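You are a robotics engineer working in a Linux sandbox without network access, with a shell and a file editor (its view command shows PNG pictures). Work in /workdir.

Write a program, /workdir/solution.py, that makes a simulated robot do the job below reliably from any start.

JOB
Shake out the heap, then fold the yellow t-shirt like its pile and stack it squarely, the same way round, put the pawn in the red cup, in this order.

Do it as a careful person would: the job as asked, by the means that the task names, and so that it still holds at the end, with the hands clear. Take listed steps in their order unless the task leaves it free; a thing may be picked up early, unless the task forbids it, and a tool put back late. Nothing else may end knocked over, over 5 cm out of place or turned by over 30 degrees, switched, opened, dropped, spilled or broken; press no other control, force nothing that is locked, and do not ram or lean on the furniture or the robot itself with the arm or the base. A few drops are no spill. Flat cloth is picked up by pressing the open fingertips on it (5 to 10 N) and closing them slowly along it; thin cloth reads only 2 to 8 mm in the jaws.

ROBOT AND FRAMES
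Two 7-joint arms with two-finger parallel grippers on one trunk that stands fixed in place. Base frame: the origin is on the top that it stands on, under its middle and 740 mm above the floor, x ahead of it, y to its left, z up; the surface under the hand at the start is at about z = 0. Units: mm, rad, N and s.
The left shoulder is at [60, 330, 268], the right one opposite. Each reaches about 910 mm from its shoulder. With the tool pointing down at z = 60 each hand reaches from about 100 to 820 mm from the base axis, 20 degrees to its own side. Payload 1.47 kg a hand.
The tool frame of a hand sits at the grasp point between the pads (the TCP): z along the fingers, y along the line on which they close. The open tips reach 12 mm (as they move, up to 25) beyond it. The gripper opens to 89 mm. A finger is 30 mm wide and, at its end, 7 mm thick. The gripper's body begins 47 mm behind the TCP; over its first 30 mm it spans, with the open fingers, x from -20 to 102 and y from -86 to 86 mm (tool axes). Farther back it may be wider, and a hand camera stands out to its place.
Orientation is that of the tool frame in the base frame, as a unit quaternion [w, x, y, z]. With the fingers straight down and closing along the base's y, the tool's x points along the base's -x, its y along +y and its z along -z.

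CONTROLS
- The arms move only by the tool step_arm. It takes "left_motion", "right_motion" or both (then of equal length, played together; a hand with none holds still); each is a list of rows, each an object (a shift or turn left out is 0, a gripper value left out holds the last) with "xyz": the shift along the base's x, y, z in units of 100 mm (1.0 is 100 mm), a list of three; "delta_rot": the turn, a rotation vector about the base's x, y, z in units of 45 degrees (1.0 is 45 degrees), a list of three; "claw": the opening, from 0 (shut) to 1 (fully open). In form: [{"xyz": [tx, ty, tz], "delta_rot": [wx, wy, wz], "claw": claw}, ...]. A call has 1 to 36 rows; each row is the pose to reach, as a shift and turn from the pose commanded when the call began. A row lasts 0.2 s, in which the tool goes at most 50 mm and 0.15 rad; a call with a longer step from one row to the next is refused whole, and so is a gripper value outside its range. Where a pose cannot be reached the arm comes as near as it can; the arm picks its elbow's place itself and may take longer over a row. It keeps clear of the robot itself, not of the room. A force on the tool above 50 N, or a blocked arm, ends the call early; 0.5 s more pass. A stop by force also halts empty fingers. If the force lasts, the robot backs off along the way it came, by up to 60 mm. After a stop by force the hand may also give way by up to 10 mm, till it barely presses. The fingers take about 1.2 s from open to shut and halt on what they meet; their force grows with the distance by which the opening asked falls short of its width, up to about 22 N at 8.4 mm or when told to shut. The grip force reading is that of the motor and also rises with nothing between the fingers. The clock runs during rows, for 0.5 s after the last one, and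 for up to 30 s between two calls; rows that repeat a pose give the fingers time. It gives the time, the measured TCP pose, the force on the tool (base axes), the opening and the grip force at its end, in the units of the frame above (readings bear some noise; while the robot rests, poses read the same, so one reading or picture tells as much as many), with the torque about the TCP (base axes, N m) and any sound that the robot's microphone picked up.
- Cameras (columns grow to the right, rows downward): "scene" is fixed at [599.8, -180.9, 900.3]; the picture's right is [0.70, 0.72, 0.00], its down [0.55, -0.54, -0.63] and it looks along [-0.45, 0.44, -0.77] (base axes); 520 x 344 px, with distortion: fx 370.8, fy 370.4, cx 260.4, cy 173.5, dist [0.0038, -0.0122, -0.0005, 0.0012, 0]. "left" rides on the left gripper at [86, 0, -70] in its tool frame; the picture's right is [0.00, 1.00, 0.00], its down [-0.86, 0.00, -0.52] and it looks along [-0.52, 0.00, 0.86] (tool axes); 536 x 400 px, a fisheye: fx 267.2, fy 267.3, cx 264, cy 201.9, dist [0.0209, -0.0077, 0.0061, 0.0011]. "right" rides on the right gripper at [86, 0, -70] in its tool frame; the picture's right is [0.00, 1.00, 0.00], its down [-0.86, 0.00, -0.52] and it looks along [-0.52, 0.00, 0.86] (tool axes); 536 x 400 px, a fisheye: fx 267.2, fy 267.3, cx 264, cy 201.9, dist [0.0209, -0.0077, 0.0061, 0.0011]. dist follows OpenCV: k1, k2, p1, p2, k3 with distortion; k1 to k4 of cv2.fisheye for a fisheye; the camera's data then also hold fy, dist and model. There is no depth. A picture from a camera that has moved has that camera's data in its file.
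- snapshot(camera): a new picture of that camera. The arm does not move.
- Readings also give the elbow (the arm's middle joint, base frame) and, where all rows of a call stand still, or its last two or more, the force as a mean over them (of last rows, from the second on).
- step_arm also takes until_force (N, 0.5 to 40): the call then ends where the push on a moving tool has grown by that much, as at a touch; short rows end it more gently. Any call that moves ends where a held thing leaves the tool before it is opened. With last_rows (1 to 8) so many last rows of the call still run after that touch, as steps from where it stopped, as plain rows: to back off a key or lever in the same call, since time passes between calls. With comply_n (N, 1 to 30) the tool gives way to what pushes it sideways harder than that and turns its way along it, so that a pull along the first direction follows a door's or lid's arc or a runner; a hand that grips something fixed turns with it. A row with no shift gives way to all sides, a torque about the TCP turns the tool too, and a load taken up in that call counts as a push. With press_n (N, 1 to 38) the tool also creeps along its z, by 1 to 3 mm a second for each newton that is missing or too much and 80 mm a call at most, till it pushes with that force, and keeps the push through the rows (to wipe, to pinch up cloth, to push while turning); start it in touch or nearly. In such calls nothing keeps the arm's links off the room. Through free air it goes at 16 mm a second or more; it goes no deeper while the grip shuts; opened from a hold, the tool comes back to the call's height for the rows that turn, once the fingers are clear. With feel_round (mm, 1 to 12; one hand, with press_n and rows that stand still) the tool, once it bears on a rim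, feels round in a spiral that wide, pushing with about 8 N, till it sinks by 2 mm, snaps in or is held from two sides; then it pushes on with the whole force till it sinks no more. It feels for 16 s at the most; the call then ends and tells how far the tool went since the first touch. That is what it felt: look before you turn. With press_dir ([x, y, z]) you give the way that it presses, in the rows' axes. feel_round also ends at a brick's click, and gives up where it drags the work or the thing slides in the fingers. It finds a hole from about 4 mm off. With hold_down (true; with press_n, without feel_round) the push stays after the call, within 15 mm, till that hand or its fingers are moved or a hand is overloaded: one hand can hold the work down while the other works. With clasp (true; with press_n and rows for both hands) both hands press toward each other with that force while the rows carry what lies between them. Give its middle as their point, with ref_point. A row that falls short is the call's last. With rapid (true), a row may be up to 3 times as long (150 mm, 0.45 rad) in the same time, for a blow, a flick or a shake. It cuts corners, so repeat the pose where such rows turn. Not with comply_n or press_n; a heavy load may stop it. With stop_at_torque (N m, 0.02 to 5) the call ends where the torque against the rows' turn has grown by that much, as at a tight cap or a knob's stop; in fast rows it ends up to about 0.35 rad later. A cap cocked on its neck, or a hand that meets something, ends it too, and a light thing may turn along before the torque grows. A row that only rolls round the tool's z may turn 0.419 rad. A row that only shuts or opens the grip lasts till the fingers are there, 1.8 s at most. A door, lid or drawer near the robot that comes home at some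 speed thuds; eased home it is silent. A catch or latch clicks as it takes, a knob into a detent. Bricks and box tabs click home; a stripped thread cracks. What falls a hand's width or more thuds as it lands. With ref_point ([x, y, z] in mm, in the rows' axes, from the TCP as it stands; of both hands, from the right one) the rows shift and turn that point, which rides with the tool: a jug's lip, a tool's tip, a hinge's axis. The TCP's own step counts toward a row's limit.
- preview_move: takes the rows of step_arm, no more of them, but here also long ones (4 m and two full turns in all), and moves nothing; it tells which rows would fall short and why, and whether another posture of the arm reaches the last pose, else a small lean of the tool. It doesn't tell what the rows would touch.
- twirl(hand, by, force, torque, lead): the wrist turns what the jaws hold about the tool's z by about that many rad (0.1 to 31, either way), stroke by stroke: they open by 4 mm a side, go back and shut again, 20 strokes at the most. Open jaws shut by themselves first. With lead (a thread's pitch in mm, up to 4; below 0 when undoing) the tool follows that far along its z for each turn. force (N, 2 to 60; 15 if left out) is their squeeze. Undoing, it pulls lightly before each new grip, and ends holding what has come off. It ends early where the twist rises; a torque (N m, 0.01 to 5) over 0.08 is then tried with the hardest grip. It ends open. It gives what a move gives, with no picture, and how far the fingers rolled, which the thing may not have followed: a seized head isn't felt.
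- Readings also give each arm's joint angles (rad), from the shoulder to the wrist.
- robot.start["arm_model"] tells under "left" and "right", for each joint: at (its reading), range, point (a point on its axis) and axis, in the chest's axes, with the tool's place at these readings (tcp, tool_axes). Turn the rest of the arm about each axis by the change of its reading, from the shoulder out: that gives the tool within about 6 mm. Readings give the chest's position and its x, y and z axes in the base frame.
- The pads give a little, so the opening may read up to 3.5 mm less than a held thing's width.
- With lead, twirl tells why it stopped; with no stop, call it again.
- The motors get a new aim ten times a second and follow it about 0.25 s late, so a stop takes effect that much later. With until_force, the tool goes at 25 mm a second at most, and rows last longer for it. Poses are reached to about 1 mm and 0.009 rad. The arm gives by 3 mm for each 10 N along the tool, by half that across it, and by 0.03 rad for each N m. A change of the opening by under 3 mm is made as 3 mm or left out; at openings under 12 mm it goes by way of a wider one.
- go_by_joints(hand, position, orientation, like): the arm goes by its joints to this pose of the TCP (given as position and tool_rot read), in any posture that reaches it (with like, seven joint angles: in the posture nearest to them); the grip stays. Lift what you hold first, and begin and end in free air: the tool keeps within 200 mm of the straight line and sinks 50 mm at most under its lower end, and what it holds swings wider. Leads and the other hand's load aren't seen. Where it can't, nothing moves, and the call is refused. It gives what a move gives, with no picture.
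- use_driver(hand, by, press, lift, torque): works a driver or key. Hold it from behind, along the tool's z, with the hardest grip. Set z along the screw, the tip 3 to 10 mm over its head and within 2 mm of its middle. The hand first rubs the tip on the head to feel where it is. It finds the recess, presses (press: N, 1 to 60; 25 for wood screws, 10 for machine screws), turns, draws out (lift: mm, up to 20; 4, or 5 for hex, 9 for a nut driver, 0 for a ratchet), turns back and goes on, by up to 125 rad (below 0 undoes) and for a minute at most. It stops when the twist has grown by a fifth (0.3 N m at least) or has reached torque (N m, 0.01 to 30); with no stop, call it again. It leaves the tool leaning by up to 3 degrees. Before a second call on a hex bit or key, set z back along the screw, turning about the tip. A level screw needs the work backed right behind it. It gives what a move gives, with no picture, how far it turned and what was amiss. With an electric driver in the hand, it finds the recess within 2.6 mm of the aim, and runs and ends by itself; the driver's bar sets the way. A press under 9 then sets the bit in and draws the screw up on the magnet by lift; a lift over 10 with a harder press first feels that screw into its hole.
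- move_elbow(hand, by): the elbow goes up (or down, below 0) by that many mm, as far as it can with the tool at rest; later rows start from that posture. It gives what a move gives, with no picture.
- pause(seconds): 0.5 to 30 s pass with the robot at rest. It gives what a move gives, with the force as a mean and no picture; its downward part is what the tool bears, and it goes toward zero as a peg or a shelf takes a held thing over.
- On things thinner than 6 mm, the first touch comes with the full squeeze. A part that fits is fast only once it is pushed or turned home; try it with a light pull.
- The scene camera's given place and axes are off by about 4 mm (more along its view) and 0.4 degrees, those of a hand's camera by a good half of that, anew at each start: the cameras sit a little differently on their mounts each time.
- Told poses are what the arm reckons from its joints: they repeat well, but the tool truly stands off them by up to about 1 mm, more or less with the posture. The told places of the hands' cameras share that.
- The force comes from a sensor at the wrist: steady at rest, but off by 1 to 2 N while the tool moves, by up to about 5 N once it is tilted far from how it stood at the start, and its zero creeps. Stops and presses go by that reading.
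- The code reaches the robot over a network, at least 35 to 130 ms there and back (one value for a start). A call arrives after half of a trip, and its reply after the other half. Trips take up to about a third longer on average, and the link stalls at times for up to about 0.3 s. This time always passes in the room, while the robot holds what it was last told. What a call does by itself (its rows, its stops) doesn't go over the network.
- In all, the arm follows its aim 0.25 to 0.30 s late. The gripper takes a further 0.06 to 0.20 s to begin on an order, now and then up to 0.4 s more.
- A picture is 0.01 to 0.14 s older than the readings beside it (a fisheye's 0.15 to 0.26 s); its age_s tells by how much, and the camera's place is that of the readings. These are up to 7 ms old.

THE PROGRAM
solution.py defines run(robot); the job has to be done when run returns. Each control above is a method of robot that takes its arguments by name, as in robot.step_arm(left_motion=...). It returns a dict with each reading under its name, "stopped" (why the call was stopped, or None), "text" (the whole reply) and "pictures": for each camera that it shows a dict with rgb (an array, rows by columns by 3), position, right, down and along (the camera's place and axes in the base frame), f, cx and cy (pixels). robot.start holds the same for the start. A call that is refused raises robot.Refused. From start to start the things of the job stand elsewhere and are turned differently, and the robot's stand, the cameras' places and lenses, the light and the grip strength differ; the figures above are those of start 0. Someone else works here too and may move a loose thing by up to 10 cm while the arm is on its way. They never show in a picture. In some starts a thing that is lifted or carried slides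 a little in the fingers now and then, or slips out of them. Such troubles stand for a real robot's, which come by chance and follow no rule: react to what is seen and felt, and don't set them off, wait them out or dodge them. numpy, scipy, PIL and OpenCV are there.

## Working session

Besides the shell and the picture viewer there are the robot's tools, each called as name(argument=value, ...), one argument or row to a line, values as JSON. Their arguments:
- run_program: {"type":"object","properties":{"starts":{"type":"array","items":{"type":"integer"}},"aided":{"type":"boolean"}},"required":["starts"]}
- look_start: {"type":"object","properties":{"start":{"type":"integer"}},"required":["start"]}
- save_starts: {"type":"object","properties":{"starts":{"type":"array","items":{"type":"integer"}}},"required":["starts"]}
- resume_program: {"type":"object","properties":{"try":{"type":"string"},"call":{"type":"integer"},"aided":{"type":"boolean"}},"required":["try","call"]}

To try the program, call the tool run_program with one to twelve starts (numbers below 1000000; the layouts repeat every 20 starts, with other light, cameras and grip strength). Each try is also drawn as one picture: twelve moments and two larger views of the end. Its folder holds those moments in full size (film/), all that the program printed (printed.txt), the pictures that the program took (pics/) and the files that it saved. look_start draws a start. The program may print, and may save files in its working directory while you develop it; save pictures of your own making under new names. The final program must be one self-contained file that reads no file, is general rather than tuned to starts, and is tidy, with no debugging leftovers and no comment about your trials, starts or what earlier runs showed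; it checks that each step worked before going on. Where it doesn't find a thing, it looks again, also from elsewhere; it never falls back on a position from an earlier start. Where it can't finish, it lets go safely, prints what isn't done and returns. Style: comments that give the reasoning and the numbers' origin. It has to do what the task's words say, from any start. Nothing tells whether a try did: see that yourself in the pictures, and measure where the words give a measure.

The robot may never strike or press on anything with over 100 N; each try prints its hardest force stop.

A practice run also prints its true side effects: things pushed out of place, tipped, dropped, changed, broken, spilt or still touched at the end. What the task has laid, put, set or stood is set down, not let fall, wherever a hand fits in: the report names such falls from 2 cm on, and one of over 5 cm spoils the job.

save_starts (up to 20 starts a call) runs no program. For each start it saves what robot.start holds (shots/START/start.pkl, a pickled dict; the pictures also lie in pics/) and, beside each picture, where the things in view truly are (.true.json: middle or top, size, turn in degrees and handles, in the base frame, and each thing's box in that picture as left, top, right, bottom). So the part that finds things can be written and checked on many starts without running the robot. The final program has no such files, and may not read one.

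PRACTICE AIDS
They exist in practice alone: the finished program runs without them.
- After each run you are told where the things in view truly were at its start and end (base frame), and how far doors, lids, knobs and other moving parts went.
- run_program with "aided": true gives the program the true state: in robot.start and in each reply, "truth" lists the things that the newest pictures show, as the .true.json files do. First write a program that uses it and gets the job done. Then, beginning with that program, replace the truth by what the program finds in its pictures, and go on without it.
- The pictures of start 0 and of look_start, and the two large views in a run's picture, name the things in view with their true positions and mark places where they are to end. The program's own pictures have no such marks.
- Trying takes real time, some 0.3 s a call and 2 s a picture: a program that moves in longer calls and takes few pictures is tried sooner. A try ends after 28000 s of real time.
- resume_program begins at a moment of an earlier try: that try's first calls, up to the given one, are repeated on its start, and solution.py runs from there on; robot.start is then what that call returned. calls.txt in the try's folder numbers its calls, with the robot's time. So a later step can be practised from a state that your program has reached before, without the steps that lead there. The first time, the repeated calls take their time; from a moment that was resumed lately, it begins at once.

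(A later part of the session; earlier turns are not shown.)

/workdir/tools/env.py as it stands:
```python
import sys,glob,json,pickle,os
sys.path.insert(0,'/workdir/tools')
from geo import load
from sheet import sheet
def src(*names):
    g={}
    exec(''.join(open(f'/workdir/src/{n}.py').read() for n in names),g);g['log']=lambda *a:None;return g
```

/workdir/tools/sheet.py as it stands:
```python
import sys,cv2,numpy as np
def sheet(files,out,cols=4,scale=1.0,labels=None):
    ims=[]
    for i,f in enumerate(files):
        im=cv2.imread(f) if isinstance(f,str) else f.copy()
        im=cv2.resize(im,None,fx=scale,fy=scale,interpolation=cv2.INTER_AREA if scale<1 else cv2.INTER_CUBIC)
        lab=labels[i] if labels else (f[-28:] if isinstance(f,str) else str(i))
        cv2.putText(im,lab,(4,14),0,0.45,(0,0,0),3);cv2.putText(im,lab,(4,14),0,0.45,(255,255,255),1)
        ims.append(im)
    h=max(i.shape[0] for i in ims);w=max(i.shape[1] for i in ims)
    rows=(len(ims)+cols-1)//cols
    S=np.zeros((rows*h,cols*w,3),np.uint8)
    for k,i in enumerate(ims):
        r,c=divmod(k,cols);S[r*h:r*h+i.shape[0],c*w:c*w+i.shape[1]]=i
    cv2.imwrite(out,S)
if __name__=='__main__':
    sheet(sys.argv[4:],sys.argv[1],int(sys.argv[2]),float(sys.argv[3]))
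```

View /workdir/view/j.png

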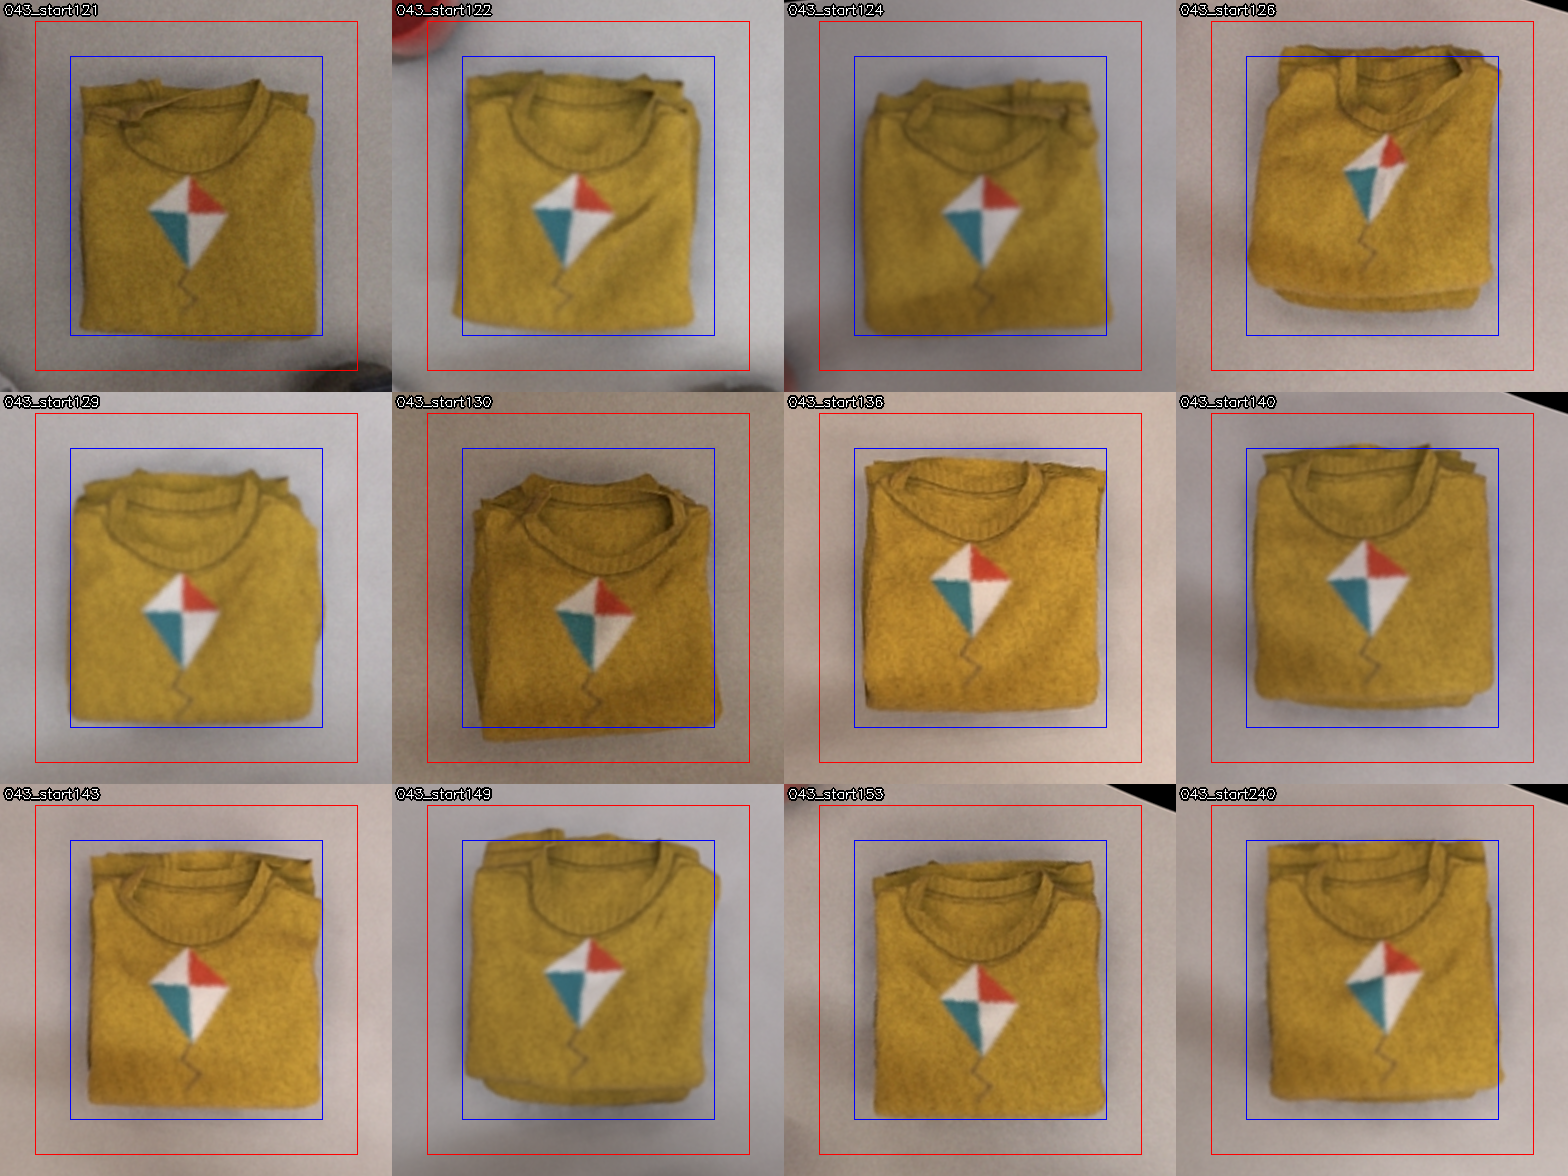

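run_program(
  starts=[125,127,128,131,132,134,135,137,138,139,156,161],
)

```text
start 125: the program ran to its end; ended at 370 s after 199 calls; force stops 0; side effects: none; picture: runs/044_start125/film.png
truly, at the start (base frame, mm): yellow t-shirt middle [319.0, -237.0, 35.0], its own corners (two of the hem, then the upper outer ends) [[418.0, -219.0, 2.0], [331.0, -200.0, 2.0], [241.0, -174.0, 6.0], [357.0, -329.0, 1.0]], the middle of its top edge [223.0, -274.0, 8.0], 22% lying open; pawn middle [157.0, 268.0, 23.0], turned -67.0 degrees; red cup middle [321.0, 273.0, 29.0], turned -110.0 degrees; folded yellow t-shirt middle [274.0, 69.0, 30.0], turned -75.0 degrees; folded yellow t-shirt middle [270.0, 64.0, 10.0], turned -78.0 degrees
truly, at the end (base frame, mm): yellow t-shirt middle [273.0, 60.0, 56.0], its own corners (two of the hem, then the upper outer ends) [[335.0, 136.0, 50.0], [362.0, 58.0, 50.0], [314.0, 0.0, 52.0], [268.0, 61.0, 47.0]], the middle of its top edge [369.0, 85.0, 49.0], 27% lying open; pawn middle [313.0, 283.0, 27.0], turned -99.0 degrees; red cup middle [321.0, 271.0, 29.0], turned -111.0 degrees; folded yellow t-shirt middle [274.0, 69.0, 30.0], turned -75.0 degrees; folded yellow t-shirt middle [270.0, 64.0, 10.0], turned -78.0 degrees

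start 127: the program ran to its end; ended at 1179 s after 604 calls; force stops 1, the hardest at 50 N; side effects: none; picture: runs/044_start127/film.png
truly, at the start (base frame, mm): yellow t-shirt middle [319.0, -237.0, 35.0], its own corners (two of the hem, then the upper outer ends) [[418.0, -219.0, 2.0], [331.0, -200.0, 2.0], [241.0, -174.0, 6.0], [357.0, -329.0, 1.0]], the middle of its top edge [223.0, -274.0, 8.0], 22% lying open; pawn middle [175.0, 244.0, 23.0], turned -78.0 degrees; red cup middle [272.0, 350.0, 29.0], turned -122.0 degrees; folded yellow t-shirt middle [345.0, 107.0, 30.0], turned -78.0 degrees; folded yellow t-shirt middle [340.0, 103.0, 10.0], turned -80.0 degrees
truly, at the end (base frame, mm): yellow t-shirt middle [338.0, 124.0, 54.0], its own corners (two of the hem, then the upper outer ends) [[417.0, 158.0, 50.0], [417.0, 95.0, 51.0], [344.0, 95.0, 50.0], [358.0, 103.0, 46.0]], the middle of its top edge [444.0, 133.0, 54.0], 30% lying open; pawn middle [271.0, 353.0, 27.0], turned -108.0 degrees; red cup middle [272.0, 350.0, 29.0], turned -122.0 degrees; folded yellow t-shirt middle [351.0, 131.0, 30.0], turned -82.0 degrees; folded yellow t-shirt middle [347.0, 124.0, 10.0], turned -84.0 degrees

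start 128: the program ran to its end; ended at 325 s after 169 calls; force stops 0; side effects: none; picture: runs/044_start128/film.png
truly, at the start (base frame, mm): yellow t-shirt middle [319.0, -237.0, 35.0], its own corners (two of the hem, then the upper outer ends) [[418.0, -219.0, 2.0], [331.0, -200.0, 2.0], [241.0, -174.0, 6.0], [357.0, -329.0, 1.0]], the middle of its top edge [223.0, -274.0, 8.0], 22% lying open; pawn middle [161.0, 214.0, 23.0], turned -65.0 degrees; red cup middle [281.0, 384.0, 29.0], turned -64.0 degrees; folded yellow t-shirt middle [257.0, 69.0, 30.0], turned -99.0 degrees; folded yellow t-shirt middle [249.0, 62.0, 10.0], turned -102.0 degrees
truly, at the end (base frame, mm): yellow t-shirt middle [251.0, 67.0, 54.0], its own corners (two of the hem, then the upper outer ends) [[355.0, 83.0, 51.0], [322.0, 13.0, 55.0], [233.0, -2.0, 57.0], [243.0, 83.0, 45.0]], the middle of its top edge [341.0, 57.0, 52.0], 26% lying open; pawn middle [282.0, 387.0, 27.0], turned -110.0 degrees; red cup middle [281.0, 384.0, 29.0], turned -64.0 degrees; folded yellow t-shirt middle [257.0, 69.0, 30.0], turned -99.0 degrees; folded yellow t-shirt middle [249.0, 62.0, 10.0], turned -102.0 degrees

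start 131: the program ran to its end; ended at 282 s after 149 calls; force stops 0; side effects: none; picture: runs/044_start131/film.png
truly, at the start (base frame, mm): yellow t-shirt middle [321.0, -243.0, 35.0], its own corners (two of the hem, then the upper outer ends) [[222.0, -261.0, 2.0], [309.0, -280.0, 2.0], [399.0, -306.0, 6.0], [283.0, -151.0, 1.0]], the middle of its top edge [417.0, -206.0, 8.0], 23% lying open; pawn middle [194.0, 232.0, 23.0], turned -128.0 degrees; red cup middle [344.0, 313.0, 29.0], turned -59.0 degrees; folded yellow t-shirt middle [316.0, 35.0, 30.0], turned -76.0 degrees; folded yellow t-shirt middle [312.0, 30.0, 10.0], turned -79.0 degrees
truly, at the end (base frame, mm): yellow t-shirt middle [308.0, 29.0, 53.0], its own corners (two of the hem, then the upper outer ends) [[392.0, 85.0, 51.0], [398.0, 21.0, 50.0], [341.0, -21.0, 50.0], [284.0, 84.0, 51.0]], the middle of its top edge [397.0, 50.0, 49.0], 28% lying open; pawn middle [343.0, 307.0, 27.0], turned -158.0 degrees; red cup middle [344.0, 313.0, 29.0], turned -59.0 degrees; folded yellow t-shirt middle [316.0, 35.0, 30.0], turned -76.0 degrees; folded yellow t-shirt middle [312.0, 30.0, 10.0], turned -79.0 degrees

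start 132: the program ran to its end; ended at 759 s after 391 calls; force stops 0; side effects: none; picture: runs/044_start132/film.png
truly, at the start (base frame, mm): yellow t-shirt middle [319.0, -237.0, 35.0], its own corners (two of the hem, then the upper outer ends) [[418.0, -219.0, 2.0], [331.0, -200.0, 2.0], [241.0, -174.0, 6.0], [357.0, -329.0, 1.0]], the middle of its top edge [223.0, -274.0, 8.0], 22% lying open; pawn middle [220.0, 234.0, 23.0], turned -55.0 degrees; red cup middle [367.0, 291.0, 29.0], turned -116.0 degrees; folded yellow t-shirt middle [254.0, 98.0, 30.0], turned -82.0 degrees; folded yellow t-shirt middle [249.0, 93.0, 10.0], turned -85.0 degrees
truly, at the end (base frame, mm): yellow t-shirt middle [250.0, 109.0, 55.0], its own corners (two of the hem, then the upper outer ends) [[339.0, 164.0, 51.0], [328.0, 89.0, 51.0], [278.0, 73.0, 49.0], [282.0, 156.0, 53.0]], the middle of its top edge [339.0, 124.0, 47.0], 26% lying open; pawn middle [365.0, 289.0, 27.0], turned -99.0 degrees; red cup middle [367.0, 291.0, 29.0], turned -116.0 degrees; folded yellow t-shirt middle [247.0, 106.0, 30.0], turned -74.0 degrees; folded yellow t-shirt middle [248.0, 101.0, 10.0], turned -83.0 degrees

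start 134: the program ran to its end; ended at 290 s after 150 calls; force stops 0; side effects: none; picture: runs/044_start134/film.png
truly, at the start (base frame, mm): yellow t-shirt middle [321.0, -243.0, 35.0], its own corners (two of the hem, then the upper outer ends) [[222.0, -261.0, 2.0], [309.0, -280.0, 2.0], [399.0, -306.0, 6.0], [283.0, -151.0, 1.0]], the middle of its top edge [417.0, -206.0, 8.0], 23% lying open; pawn middle [154.0, 262.0, 23.0], turned -61.0 degrees; red cup middle [336.0, 358.0, 29.0], turned -69.0 degrees; folded yellow t-shirt middle [321.0, 35.0, 30.0], turned -70.0 degrees; folded yellow t-shirt middle [317.0, 31.0, 10.0], turned -73.0 degrees
truly, at the end (base frame, mm): yellow t-shirt middle [312.0, 27.0, 53.0], its own corners (two of the hem, then the upper outer ends) [[398.0, 88.0, 55.0], [406.0, 11.0, 54.0], [335.0, -4.0, 49.0], [310.0, 73.0, 49.0]], the middle of its top edge [398.0, 50.0, 50.0], 28% lying open; pawn middle [329.0, 367.0, 27.0], turned -90.0 degrees; red cup middle [336.0, 358.0, 29.0], turned -69.0 degrees; folded yellow t-shirt middle [321.0, 35.0, 30.0], turned -70.0 degrees; folded yellow t-shirt middle [317.0, 31.0, 10.0], turned -73.0 degrees

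start 135: the program ran to its end; ended at 284 s after 146 calls; force stops 0; side effects: none; picture: runs/044_start135/film.png
truly, at the start (base frame, mm): yellow t-shirt middle [321.0, -243.0, 35.0], its own corners (two of the hem, then the upper outer ends) [[222.0, -261.0, 2.0], [309.0, -280.0, 2.0], [399.0, -306.0, 6.0], [283.0, -151.0, 1.0]], the middle of its top edge [417.0, -206.0, 8.0], 23% lying open; pawn middle [294.0, 263.0, 23.0], turned -55.0 degrees; red cup middle [340.0, 356.0, 29.0], turned -99.0 degrees; folded yellow t-shirt middle [296.0, 102.0, 30.0], turned -87.0 degrees; folded yellow t-shirt middle [291.0, 95.0, 10.0], turned -90.0 degrees
truly, at the end (base frame, mm): yellow t-shirt middle [281.0, 102.0, 54.0], its own corners (two of the hem, then the upper outer ends) [[371.0, 140.0, 51.0], [369.0, 47.0, 57.0], [280.0, 50.0, 49.0], [271.0, 107.0, 46.0]], the middle of its top edge [372.0, 92.0, 57.0], 28% lying open; pawn middle [339.0, 357.0, 27.0], turned -55.0 degrees; red cup middle [340.0, 356.0, 29.0], turned -99.0 degrees; folded yellow t-shirt middle [296.0, 102.0, 30.0], turned -87.0 degrees; folded yellow t-shirt middle [291.0, 95.0, 10.0], turned -90.0 degrees

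start 137: the program ran to its end; ended at 329 s after 168 calls; force stops 0; side effects: none; picture: runs/044_start137/film.png
truly, at the start (base frame, mm): yellow t-shirt middle [319.0, -237.0, 35.0], its own corners (two of the hem, then the upper outer ends) [[418.0, -219.0, 2.0], [331.0, -200.0, 2.0], [241.0, -174.0, 6.0], [357.0, -329.0, 1.0]], the middle of its top edge [223.0, -274.0, 8.0], 22% lying open; pawn middle [184.0, 282.0, 23.0], turned -122.0 degrees; red cup middle [357.0, 314.0, 29.0], turned -74.0 degrees; folded yellow t-shirt middle [376.0, 67.0, 30.0], turned -63.0 degrees; folded yellow t-shirt middle [373.0, 59.0, 10.0], turned -66.0 degrees
truly, at the end (base frame, mm): yellow t-shirt middle [367.0, 58.0, 53.0], its own corners (two of the hem, then the upper outer ends) [[432.0, 142.0, 53.0], [475.0, 62.0, 52.0], [399.0, 6.0, 49.0], [356.0, 82.0, 46.0]], the middle of its top edge [445.0, 110.0, 49.0], 28% lying open; pawn middle [359.0, 317.0, 27.0], turned -167.0 degrees; red cup middle [358.0, 314.0, 29.0], turned -74.0 degrees; folded yellow t-shirt middle [376.0, 67.0, 30.0], turned -63.0 degrees; folded yellow t-shirt middle [373.0, 59.0, 10.0], turned -66.0 degrees

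start 138: the program ran to its end; ended at 312 s after 163 calls; force stops 0; side effects: none; picture: runs/044_start138/film.png
truly, at the start (base frame, mm): yellow t-shirt middle [321.0, -243.0, 35.0], its own corners (two of the hem, then the upper outer ends) [[222.0, -261.0, 2.0], [309.0, -280.0, 2.0], [399.0, -306.0, 6.0], [283.0, -151.0, 1.0]], the middle of its top edge [417.0, -206.0, 8.0], 23% lying open; pawn middle [196.0, 256.0, 23.0], turned -109.0 degrees; red cup middle [388.0, 244.0, 29.0], turned -120.0 degrees; folded yellow t-shirt middle [192.0, 108.0, 30.0], turned -94.0 degrees; folded yellow t-shirt middle [186.0, 102.0, 10.0], turned -97.0 degrees
truly, at the end (base frame, mm): yellow t-shirt middle [183.0, 108.0, 54.0], its own corners (two of the hem, then the upper outer ends) [[281.0, 130.0, 52.0], [269.0, 67.0, 50.0], [202.0, 52.0, 49.0], [163.0, 157.0, 59.0]], the middle of its top edge [276.0, 95.0, 51.0], 28% lying open; pawn middle [388.0, 245.0, 27.0], turned -125.0 degrees; red cup middle [388.0, 244.0, 29.0], turned -120.0 degrees; folded yellow t-shirt middle [192.0, 108.0, 30.0], turned -94.0 degrees; folded yellow t-shirt middle [186.0, 102.0, 10.0], turned -97.0 degrees

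start 139: the program ran to its end; ended at 294 s after 154 calls; force stops 0; side effects: none; picture: runs/044_start139/film.png
truly, at the start (base frame, mm): yellow t-shirt middle [321.0, -243.0, 35.0], its own corners (two of the hem, then the upper outer ends) [[222.0, -261.0, 2.0], [309.0, -280.0, 2.0], [399.0, -306.0, 6.0], [283.0, -151.0, 1.0]], the middle of its top edge [417.0, -206.0, 8.0], 23% lying open; pawn middle [171.0, 217.0, 23.0], turned -120.0 degrees; red cup middle [288.0, 240.0, 29.0], turned -97.0 degrees; folded yellow t-shirt middle [330.0, -2.0, 30.0], turned -109.0 degrees; folded yellow t-shirt middle [318.0, -8.0, 10.0], turned -112.0 degrees
truly, at the end (base frame, mm): yellow t-shirt middle [329.0, -3.0, 56.0], its own corners (two of the hem, then the upper outer ends) [[432.0, -5.0, 60.0], [378.0, -83.0, 55.0], [334.0, -82.0, 52.0], [371.0, 44.0, 56.0]], the middle of its top edge [407.0, -42.0, 49.0], 26% lying open; pawn middle [291.0, 242.0, 27.0], turned -134.0 degrees; red cup middle [288.0, 240.0, 29.0], turned -97.0 degrees; folded yellow t-shirt middle [330.0, -2.0, 30.0], turned -109.0 degrees; folded yellow t-shirt middle [318.0, -8.0, 10.0], turned -112.0 degrees

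start 156: the program ran to its end; ended at 295 s after 153 calls; force stops 0; side effects: none; picture: runs/044_start156/film.png
truly, at the start (base frame, mm): yellow t-shirt middle [371.0, 7.0, 35.0], its own corners (two of the hem, then the upper outer ends) [[272.0, -11.0, 2.0], [359.0, -30.0, 2.0], [449.0, -56.0, 6.0], [333.0, 99.0, 1.0]], the middle of its top edge [467.0, 44.0, 8.0], 23% lying open; pawn middle [173.0, 604.0, 23.0], turned -95.0 degrees; red cup middle [342.0, 578.0, 29.0], turned -69.0 degrees; folded yellow t-shirt middle [396.0, 312.0, 30.0], turned -97.0 degrees; folded yellow t-shirt middle [389.0, 305.0, 10.0], turned -100.0 degrees
truly, at the end (base frame, mm): yellow t-shirt middle [386.0, 308.0, 54.0], its own corners (two of the hem, then the upper outer ends) [[480.0, 318.0, 52.0], [471.0, 264.0, 55.0], [394.0, 243.0, 51.0], [399.0, 352.0, 50.0]], the middle of its top edge [476.0, 298.0, 53.0], 27% lying open; pawn middle [347.0, 580.0, 27.0], turned -110.0 degrees; red cup middle [342.0, 578.0, 29.0], turned -69.0 degrees; folded yellow t-shirt middle [397.0, 312.0, 30.0], turned -97.0 degrees; folded yellow t-shirt middle [389.0, 305.0, 10.0], turned -100.0 degrees; folded green shorts middle [296.0, -337.0, 23.0], turned -89.0 degrees; reel holder middle [310.0, -500.0, 22.0], turned 0.0 degrees; black cord reel middle [402.0, -580.0, 21.0], turned -90.0 degrees; folded green shorts middle [283.0, -347.0, 7.0], turned -91.0 degrees; red cord reel middle [341.0, -580.0, 21.0], turned -90.0 degrees; orange cord reel middle [279.0, -580.0, 21.0], turned -90.0 degrees; green shorts middle [574.0, -591.0, 22.0], its own corners (two of the hem, then the upper outer ends) [[551.0, -647.0, 2.0], [557.0, -539.0, 1.0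], [580.0, -544.0, 15.0], [602.0, -552.0, 1.0]], the middle of its top edge [559.0, -505.0, 24.0], 28% lying open; white cord reel middle [217.0, -580.0, 21.0], turned -90.0 degrees

start 161: the program ran to its end; ended at 334 s after 168 calls; force stops 0; side effects: none; picture: runs/044_start161/film.png
truly, at the start (base frame, mm): yellow t-shirt middle [319.0, -237.0, 35.0], its own corners (two of the hem, then the upper outer ends) [[418.0, -219.0, 2.0], [331.0, -200.0, 2.0], [241.0, -174.0, 6.0], [357.0, -329.0, 1.0]], the middle of its top edge [223.0, -274.0, 8.0], 22% lying open; pawn middle [277.0, 366.0, 23.0], turned -62.0 degrees; red cup middle [367.0, 284.0, 29.0], turned -105.0 degrees; folded yellow t-shirt middle [211.0, 98.0, 30.0], turned -102.0 degrees; folded yellow t-shirt middle [202.0, 92.0, 10.0], turned -104.0 degrees
truly, at the end (base frame, mm): yellow t-shirt middle [201.0, 100.0, 54.0], its own corners (two of the hem, then the upper outer ends) [[291.0, 101.0, 51.0], [280.0, 46.0, 52.0], [206.0, 35.0, 51.0], [207.0, 157.0, 52.0]], the middle of its top edge [291.0, 79.0, 53.0], 26% lying open; pawn middle [365.0, 285.0, 27.0], turned -62.0 degrees; red cup middle [367.0, 284.0, 29.0], turned -105.0 degrees; folded yellow t-shirt middle [211.0, 98.0, 30.0], turned -102.0 degrees; folded yellow t-shirt middle [202.0, 92.0, 10.0], turned -104.0 degrees
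```

```bash
cd /workdir && wc solution.py && sed -n 1,420p solution.py
```

```text
 1607 10930 84420 solution.py
"""Shake out the heap, fold the yellow t-shirt like its pile, stack it, and put the pawn in the red cup.

The shirt is hung by a tip to find its corners, spread face down with two hands, folded at both
sides and then in half, and turned over as it is laid on the pile. Each step is checked by the
jaws' opening and by a picture; a step that fails is repeated, or the shirt is spread anew.
Lengths are in mm, angles in degrees and forces in N.
"""
import time
from contextlib import suppress

import cv2
import numpy as np
from scipy import ndimage, optimize
from scipy.spatial.transform import Rotation

HANDS = ('left', 'right')
SIDE = {'left': 1, 'right': -1}
AXES = ('right', 'down', 'along')   # of a camera

# The gripper, from its data sheet.
WIDE = 89.0         # full opening
TIP = 24.5          # how far the shut fingertips reach beyond the TCP
FINGER = 15.0       # half a finger's width
EYE = np.array([86.0, 0.0, -70.0 - TIP])    # the hand's camera, in tool axes from the fingertips
# The arm, from robot.start["arm_model"].
UPPER_ARM, FOREARM = 298.0, 351.0
ELBOW_AHEAD = 52.0                      # how far the elbow sits ahead of the upper arm's axis
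WRIST_BACK, WRIST_ASIDE = 247.0, 76.0   # where joint 6 sits, from the TCP
STRETCH = (180.0, 635.0)                # shoulder to joint 6, with a reserve at both ends
ARM_SIDE = 115.0                        # how far the elbow and the forearm stand out to the side
MARGIN = 12.0                           # kept to the walls: about twice the error in seeing them
# Outer points of the hand's camera, body and wrist, in tool axes from the fingertips.
HULL = np.array([[104, 0, -85], [104, 0, -115], [-65, 0, -125], [-65, 0, -165], [0, 62, -75],
                 [0, -62, -75], [0, 50, -270], [0, -50, -270], [50, 0, -270], [-50, 0, -270]], float)
# The same with the tips and knuckles of fingers that are well open.
OPEN_HULL = np.vstack([HULL, [[x, side * y, z] for x in (-FINGER, FINGER) for side in (-1, 1)
                              for y, z in ((39, 0), (80, -70))]])


class Setback(Exception):
    """A step did not work; the caller lets go and tries again."""


class Knock(Setback):
    """An arm was stopped by something in its way."""


# ---------------------------------------------------------------- plane geometry

def unit(angle):
    return np.array([np.cos(np.radians(angle)), np.sin(np.radians(angle))])


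def heading(vector):
    return float(np.degrees(np.arctan2(vector[1], vector[0])))


def norm(vector):
    return float(np.linalg.norm(vector))


def wrap(angle, half=180.0):
    return (angle + half) % (2 * half) - half


def cheapest(options):
    return min(options, key=lambda option: option[0])


class Frame:
    """Axes on the table: v runs along `angle`, u to the left of it."""

    def __init__(self, origin, angle):
        self.origin, self.angle = np.array(origin[:2], float), float(angle)
        self.u, self.v = unit(angle + 90), unit(angle)

    def at(self, u, v):
        return self.origin + np.multiply.outer(u, self.u) + np.multiply.outer(v, self.v)

    def local(self, points):
        offset = np.asarray(points)[..., :2] - self.origin
        return np.stack([offset @ self.u, offset @ self.v], -1)


# ---------------------------------------------------------------- poses
# A pose is [x, y, z, yaw, lean x, lean y]: the place of the shut fingertips, the way in which the
# camera stands out (the jaws close across it), and how far the fingers point away from plumb.

def pose(xy, z, yaw, lean=(0.0, 0.0)):
    return np.array([xy[0], xy[1], z, yaw, lean[0], lean[1]], float)


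def shifted(p, by=(0.0, 0.0), up=0.0):
    return p + [by[0], by[1], up, 0, 0, 0]


def placed(p, xy=None, z=None):
    return pose(p if xy is None else xy, p[2] if z is None else z, p[3], p[4:])


def leaning(p):
    return Rotation.from_rotvec([p[5], -p[4], 0], degrees=True)


def rotation(p):
    return leaning(p) * Rotation.from_euler('xz', [180, p[3]], degrees=True)


def tcp(p):
    return p[:3] - TIP * rotation(p).apply([0, 0, 1])


def backed(p, by):
    """Drawn back along the fingers."""
    return np.r_[p[:3] - rotation(p).apply([0, 0, by]), p[3:]]


def orbited(p, middle, angle):
    """Turned as a whole about the plumb line through a point."""
    turn = Frame((0, 0), angle)
    return pose(middle + turn.at(*(p[:2] - middle)[::-1]), p[2], p[3] + angle, turn.at(p[5], p[4]))


def peering(p, height):
    """Turned like p, with the thing at its place and that height 190 mm from the camera, clear of the fingers."""
    return np.r_[[*p[:2], height] - rotation(p).apply([40, 0, 90]), p[3:]]


def in_turn(*stations):
    """Turn a series of {hand: pose} into {hand: series of poses}."""
    return {hand: [station[hand] for station in stations] for hand in stations[0]}


class Arms:
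    """Moves the hands through fingertip poses and keeps the latest reading."""

    def __init__(self, robot):
        self.robot, self.reading = robot, robot.start
        self.shoulder = {hand: np.add(robot.start['chest position'], robot.start['arm_model'][hand]['point'][0])
                         for hand in HANDS}
        self.opening = {hand: self.reading[hand + '_opening'] for hand in HANDS}
        self.mount = {}         # how a hand's camera is turned off its told axes, once that is measured
        self.wall = np.inf      # x of the wall beyond the table, once it has been seen
        # Until the wall to the left has been seen, the arms keep to where the left one stands at the
        # start, and to where things are seen to stand.
        self.free_y = max(self.shoulder['left'][1] + ARM_SIDE + 10, self.reading['left_position'][1] + 60)

    def now(self, hand):
        w, x, y, z = self.reading[hand + '_tool_rot']
        tool = Rotation.from_quat([x, y, z, w])
        along = tool.apply([0, 0, 1])
        tips = self.reading[hand + '_position'] + TIP * along
        p = pose(tips, tips[2], 0, np.degrees(np.arccos(np.clip(-along[2], -1, 1))) * unit(heading(along)))
        # The joints tell which full turn the wrist is on, so that it is never wound into its stop.
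        joints = self.reading[hand + '_joint angles']
        rough = -SIDE[hand] * np.degrees(joints[0] + joints[2] - joints[6])
        p[3] = rough + wrap(heading((leaning(p).inv() * tool).apply([1, 0, 0])) - rough)
        return p

    def gap(self, hand):
        return self.reading[hand + '_opening']

    def force(self, hand):
        return np.array(self.reading[hand + '_contact_force'])

    def azimuth(self, hand, point):
        return heading(point[:2] - self.shoulder[hand][:2])

    def excess(self, hand, p):
        """By how many mm and degrees a pose breaks each limit: two of the room, then those of the arm."""
        tool = rotation(p)
        top = p[:3] - (WRIST_BACK + TIP) * tool.apply([0, 0, 1])
        azimuth = self.azimuth(hand, top)
        wrist = top - WRIST_ASIDE * leaning(p).apply([*unit(azimuth), 0]) - self.shoulder[hand]
        stretch = norm(wrist)
        bend = (UPPER_ARM ** 2 + stretch ** 2 - FOREARM ** 2) / (2 * UPPER_ARM * stretch)
        rise = np.arctan2(wrist[2], norm(wrist[:2])) + np.arccos(np.clip(bend, -1, 1))
        elbow, (ahead, aside) = UPPER_ARM * np.cos(rise), unit(azimuth)
        far, left = p[0] + tool.apply(HULL)[:, 0].max(), p[1] + tool.apply(OPEN_HULL)[:, 1].max()
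        # An upper arm that leans back swings out to the left as the arm turns to the right.
        behind = (ELBOW_AHEAD - elbow) * np.sin(np.radians(np.clip(-2.5 * azimuth, 0, 90))) - 15
        arm_left = max(max(elbow * aside, wrist[1]) + ARM_SIDE * abs(ahead), behind + ARM_SIDE)
        return (far - (self.wall - MARGIN), max(left, self.shoulder[hand][1] + arm_left) - self.free_y,
                stretch - STRETCH[1], STRETCH[0] - stretch,
                abs(p[3] - azimuth) - 155)      # joint 7 ends at 175

    def strain(self, hand, p):
        return sum(max(0.0, amount) for amount in self.excess(hand, p))

    def intrusion(self, hand, p):
        """How far a pose gets into the margin to a wall."""
        return max(self.excess(hand, p)[:2])

    def check_room(self, hand, p):
        """Refuse a pose that uses up the whole margin, unless the hand already stands as near."""
        if self.intrusion(hand, p) > max(MARGIN, 2 + self.intrusion(hand, self.now(hand))):
            raise Setback('a wall is in the way')

    def eased(self, poses, along=None):
        """Add to all of {hand: pose} the least common lean (along one way, if given) that fits."""
        ways = [unit(angle) for angle in range(0, 360, 30)] if along is None else [along, -along]
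        best = (np.inf, poses)
        for amount in range(0, 56, 4):
            if amount >= best[0]:
                break
            for way in ways:
                trial = {hand: p + [0, 0, 0, 0, *(amount * way)] for hand, p in poses.items()}
                cost = amount + 3 * sum(self.strain(hand, p) for hand, p in trial.items())
                if cost < best[0]:
                    best = (cost, trial)
        return best[1]

    def stance(self, hand, points, closing):
        """The cost and pose of a hand at the first point, jaws along `closing`, that reaches them all.

        It leans only about the closing line, so that both fingertips meet the table together.
        """
        azimuth = self.azimuth(hand, points[0])
        options = []
        for yaw in (azimuth + wrap(closing + quarter - azimuth) for quarter in (90, -90)):
            for lean in range(-40, 51, 5):
                poses = [pose(point, 0, yaw, lean * unit(yaw)) for point in points]
                cost = abs(lean) + 0.1 * abs(yaw - azimuth) + 3 * sum(self.strain(hand, p) for p in poses)
                options.append((cost, poses[0]))
        return cheapest(options)

    def vantage(self, hand, xy, height):
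        """A pose whose camera looks down on xy from that height, or from as near it as it can.

        With a lean of 14 degrees toward the camera, plumb lies in the middle of the picture's
        clear part; the picture's long side is best laid along y.
        """
        outward = unit(self.azimuth(hand, np.asarray(xy)))
        options = []
        for yaw in range(-180, 181, 20):
            for lean in (14, 2, 26):
                for aside in (0, 50, 100, 150, -50):
                    p = pose((0, 0), 0, yaw, lean * unit(yaw))
                    p[:3] = [*(xy + aside * outward), height] - rotation(p).apply(EYE)
                    cost = 3 * self.strain(hand, p) + 0.2 * abs(yaw) + abs(lean - 14) + 0.5 * abs(aside)
                    options.append((cost, p))
        return cheapest(options)[1]

    def row(self, hand, p, opening):
        start = self.now(hand)
        turn = rotation(p) * rotation(start).inv()
        return {'xyz': ((tcp(p) - tcp(start)) / 100).tolist(),
                'delta_rot': (turn.as_rotvec(degrees=True) / 45).tolist(),
                'claw': float(np.clip(opening / WIDE, 0, 1))}

    def reaches(self, hand, poses, opening):
        """Whether the robot itself finds the way through these poses clear of its own parts."""
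        reply = self.robot.preview_move(**{hand + '_motion': [self.row(hand, p, opening) for p in poses]})
        return 'fall short' not in reply['text']

    def play(self, paths, **options):
        """Run {hand: [(pose, opening or None), ...]} row by row, 36 rows to a call."""
        count, done = len(next(iter(paths.values()))), 0
        while done < count:
            batch = {hand: path[done:done + 36] for hand, path in paths.items()}
            holding = [hand for hand in paths if self.opening[hand] == 0]
            motions = {}
            for hand, path in batch.items():
                motions[hand + '_motion'] = rows = []
                for p, opening in path:
                    if opening is not None:
                        self.opening[hand] = opening
                    rows.append(self.row(hand, p, self.opening[hand]))
            try:
                self.reading = self.robot.step_arm(**motions, **options)
            except self.robot.Refused as refusal:
                raise Setback(str(refusal))
            stopped = self.reading['stopped']
            if not stopped:
                if any(norm(self.now(hand)[:3] - path[-1][0][:3]) > 30 for hand, path in batch.items()):
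                    raise Setback('the arms cannot get there')
                done += 36
            elif 'until_force' in options:
                return
            elif 'left the tool' in stopped and not any(self.opening[hand] == 0 for hand in holding):
                # Cloth that drops off open fingers ends the call too: go on from the nearest row.
                misses = sum(np.linalg.norm([p - self.now(hand) for p, _ in path], axis=1)
                             for hand, path in batch.items())
                done += int(np.argmin(misses)) + 1
            else:
                raise (Setback if 'left the tool' in stopped else Knock)(stopped)

    def go(self, goals, step=45.0, turn=8.0, opening=None, hold=0, **options):
        """Move in straight lines through {hand: pose or list of poses}.

        `step` (mm) and `turn` limit a row, a little under the robot's 50 mm and 0.15 rad; `step`
        and `opening` may also be lists, with one value for each leg.
        """
        goals = {hand: goal if isinstance(goal, list) else [goal] for hand, goal in goals.items()}
        here = {hand: self.now(hand) for hand in goals}
        paths = {hand: [] for hand in goals}
        for leg in range(len(next(iter(goals.values())))):
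            leg_step = step[leg] if isinstance(step, list) else step
            leg_opening = opening[leg] if isinstance(opening, list) else opening
            ways = {hand: goals[hand][leg] - here[hand] for hand in goals}
            rows = max(1, *(int(np.ceil(max(norm(way[:3]) / leg_step, norm(way[3:]) / turn)))
                            for way in ways.values()))
            for hand, way in ways.items():
                self.check_room(hand, goals[hand][leg])
                paths[hand] += [(here[hand] + way * (row + 1) / rows, leg_opening) for row in range(rows)]
                here[hand] = goals[hand][leg]
        self.play({hand: path + path[-1:] * hold for hand, path in paths.items()}, **options)

    def nearness(self, hand, start, end):
        """How far the hand gets into the far wall's margin when it goes by the joints.

        It then goes round the shoulder, and bulges by up to a tenth of its way.
        """
        foot = self.shoulder[hand][:2]
        polar = np.array([[norm(p[:2] - foot), self.azimuth(hand, p)] for p in (start, end)])
        amounts = []
        for part in np.linspace(0, 1, 11):
            radius, azimuth = polar[0] + part * (polar[1] - polar[0])
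            radius += 0.35 * part * (1 - part) * norm(end[:3] - start[:3])
            amounts.append(self.excess(hand, placed(start + part * (end - start), foot + radius * unit(azimuth)))[0])
        return max(amounts)

    def swing(self, hand, p):
        """Go through free air by the joints, and by a point farther in if the wall is in the way."""
        self.check_room(hand, p)
        here = self.now(hand)
        allowed = 2 + max(0, self.excess(hand, here)[0], self.excess(hand, p)[0])
        if self.nearness(hand, here, p) > allowed:
            for inward in range(10, 171, 20):
                via = shifted((here + p) / 2, (-inward, 0))
                if max(self.nearness(hand, here, via), self.nearness(hand, via, p)) <= allowed:
                    break
            self.by_joints(hand, self.eased({hand: via})[hand])
        self.by_joints(hand, p)

    def by_joints(self, hand, p):
        """Go in the posture that has the elbow straight up, for which rough angles will do."""
        azimuth = self.azimuth(hand, backed(p, WRIST_BACK + TIP))
        radius = norm(tcp(p)[:2] - self.shoulder[hand][:2])
        pitch = (radius - 480) / 300 + (330 - p[2]) / 500
        swivel, roll, twist = -SIDE[hand] * np.radians([azimuth, 1.2 * p[4:] @ unit(azimuth + 90), azimuth - p[3]])
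        like = [swivel, pitch, 0, 2.0, roll, 1.2, twist]
        x, y, z, w = rotation(p).as_quat()
        try:
            self.reading = self.robot.go_by_joints(hand=hand, position=tcp(p).tolist(),
                                                   orientation=[w, x, y, z], like=like)
        except self.robot.Refused:
            return self.go({hand: p})
        if self.reading['stopped']:
            raise Knock(self.reading['stopped'])

    def rise(self, z, hands=HANDS):
        """Take empty hands straight up to z at least, and open them wide for the cameras."""
        goals = {hand: self.now(hand) for hand in hands if self.opening[hand] < WIDE - 3}
        for hand in hands:
            if self.now(hand)[2] < z - 10:
                goals.update(self.eased({hand: placed(self.now(hand), z=z)}))
        try:
            if goals:
                self.go(goals, opening=WIDE)
        except Setback:     # the other arm may be overhead: slant away from its shoulder
            for hand, p in goals.items():
                self.go({hand: shifted(p, 70 * unit(self.azimuth(HANDS[hand == 'left'], p)))}, opening=WIDE)

    def picture(self, hand):
        time.sleep(0.3)     # a picture is up to 0.26 s old, and has to show the arm at rest
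        reply = self.robot.snapshot(camera=hand)
        picture = dict(reply['pictures'][hand])
        axes = np.array([picture[axis] for axis in AXES], float)
        picture.update(zip(AXES, Rotation.from_rotvec(self.mount.get(hand, np.zeros(3)) @ axes).apply(axes)))
        return picture


# ---------------------------------------------------------------- seeing

CELL = 2.0
GRID = np.stack(np.meshgrid(np.arange(0, 850, CELL), np.arange(-850, 850, CELL), indexing='ij'), -1)
# The part of a hand camera's picture that its own open fingers and palm cover, in pixels.
BLIND = np.array([[0, 400], [0, 345], [85, 300], [135, 232], [170, 232], [192, 290], [178, 348],
                  [356, 348], [342, 290], [364, 232], [398, 232], [450, 300], [536, 345], [536, 400]])

# The shirt as measured lying flat: u across it, v from the hem to the neck.
HALF_WIDTH, ARMPIT, LENGTH, CUFF = 143.0, 222.0, 380.0, 80.0
FLAT_AREA = 110000.0
BODY = np.array([[HALF_WIDTH, 0], [HALF_WIDTH, ARMPIT], [HALF_WIDTH, 325], [125, 343], [48, LENGTH], [0, 370]])
BODY = np.vstack([BODY, BODY[-2::-1] * [-1, 1]])
SLEEVES = np.array([[185, 215], [225, 290], [125, 345], [-125, 345], [-225, 290], [-185, 215]], float)
# Its kite print: from the teal quarter to the red one is 41 degrees right of the way to the collar.
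KITE_SLANT = 41.0
PAWN_WIDTH, PAWN_HEIGHT, CUP_RADIUS, CUP_HEIGHT = 24.0, 46.0, 46.0, 58.0


def project(picture, points):
    """Pixels at which points show in a fisheye picture."""
    offset = np.asarray(points, float) - picture['position']
    x, y, z = offset @ picture['right'], offset @ picture['down'], offset @ picture['along']
    radius = np.hypot(x, y) + 1e-9
    angle = np.arctan2(radius, z)
    bent = angle * np.polyval([*picture['dist'][3::-1], 1], angle ** 2)
    scale = np.where(angle < 1.3, bent, 9) / radius
    return np.stack([picture['f'] * x * scale + picture['cx'], picture['fy'] * y * scale + picture['cy']], -1)


def cells(points):
    return (np.asarray(points, float)[..., :2] - GRID[0, 0]) / CELL


def sample(field, points):
    return ndimage.map_coordinates(field, np.moveaxis(cells(points), -1, 0), order=1, mode='nearest')


def hull_region(points):
    mask = np.zeros(GRID.shape[:2], np.uint8)
    cv2.fillConvexPoly(mask, cv2.convexHull(np.round(cells(points)[:, ::-1]).astype(np.int32)), 1)
    return mask > 0


def near(point, radius):
    return np.linalg.norm(GRID - point[:2], axis=2) < radius
```

```bash
cd /workdir && for d in runs/044_*; do echo "== $d"; cat $d/printed.txt; done; python3 tools/judge.py view/j.png runs/044_start125 runs/044_start127:351:131:-82 runs/044_start128 runs/044_start131 runs/044_start132:247:106:-74 runs/044_start134 runs/044_start135 runs/044_start137 runs/044_start138 runs/044_start139 runs/044_start156 runs/044_start161; grep -n -i "stop\|force" runs/044_start127/calls.txt | head
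```

```text
== runs/044_start125
== runs/044_start127
== runs/044_start128
== runs/044_start131
== runs/044_start132
== runs/044_start134
== runs/044_start135
== runs/044_start137
== runs/044_start138
== runs/044_start139
== runs/044_start156
== runs/044_start161
044_start125 214_right u -89.0 74.0 v -90.0 95.0 size [164. 184.] kite [-2.  9.] -1
044_start127 643_right u -97.0 93.0 v -102.0 89.0 size [190. 191.] kite [ 3. -4.] -3
044_start128 182_right u -80.0 82.0 v -88.0 91.0 size [162. 179.] kite [13.  3.] 1
044_start131 159_right u -92.0 83.0 v -94.0 87.0 size [175. 181.] kite [-3. -6.] 0
044_start132 421_right u -82.0 85.0 v -89.0 93.0 size [167. 182.] kite [6. 7.] -6
044_start134 159_right u -87.0 81.0 v -96.0 86.0 size [168. 182.] kite [ 1. -9.] -1
044_start135 156_right u -87.0 91.0 v -101.0 80.0 size [177. 181.] kite [ -0. -11.] -1
044_start137 180_right u -83.0 82.0 v -95.0 81.0 size [165. 177.] kite [  6. -10.] 0
044_start138 159_right u -86.0 85.0 v -90.0 90.0 size [171. 180.] kite [ 0. -1.] -3
044_start139 166_right u -82.0 82.0 v -87.0 98.0 size [164. 185.] kite [1. 7.] 1
044_start156 /167_left u -90.0 74.0 v -96.0 82.0 size [164. 179.] kite [-6. -9.] -3
044_start161 182_right u -81.0 81.0 v -96.0 82.0 size [162. 179.] kite [ 4. -5.] -1
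```

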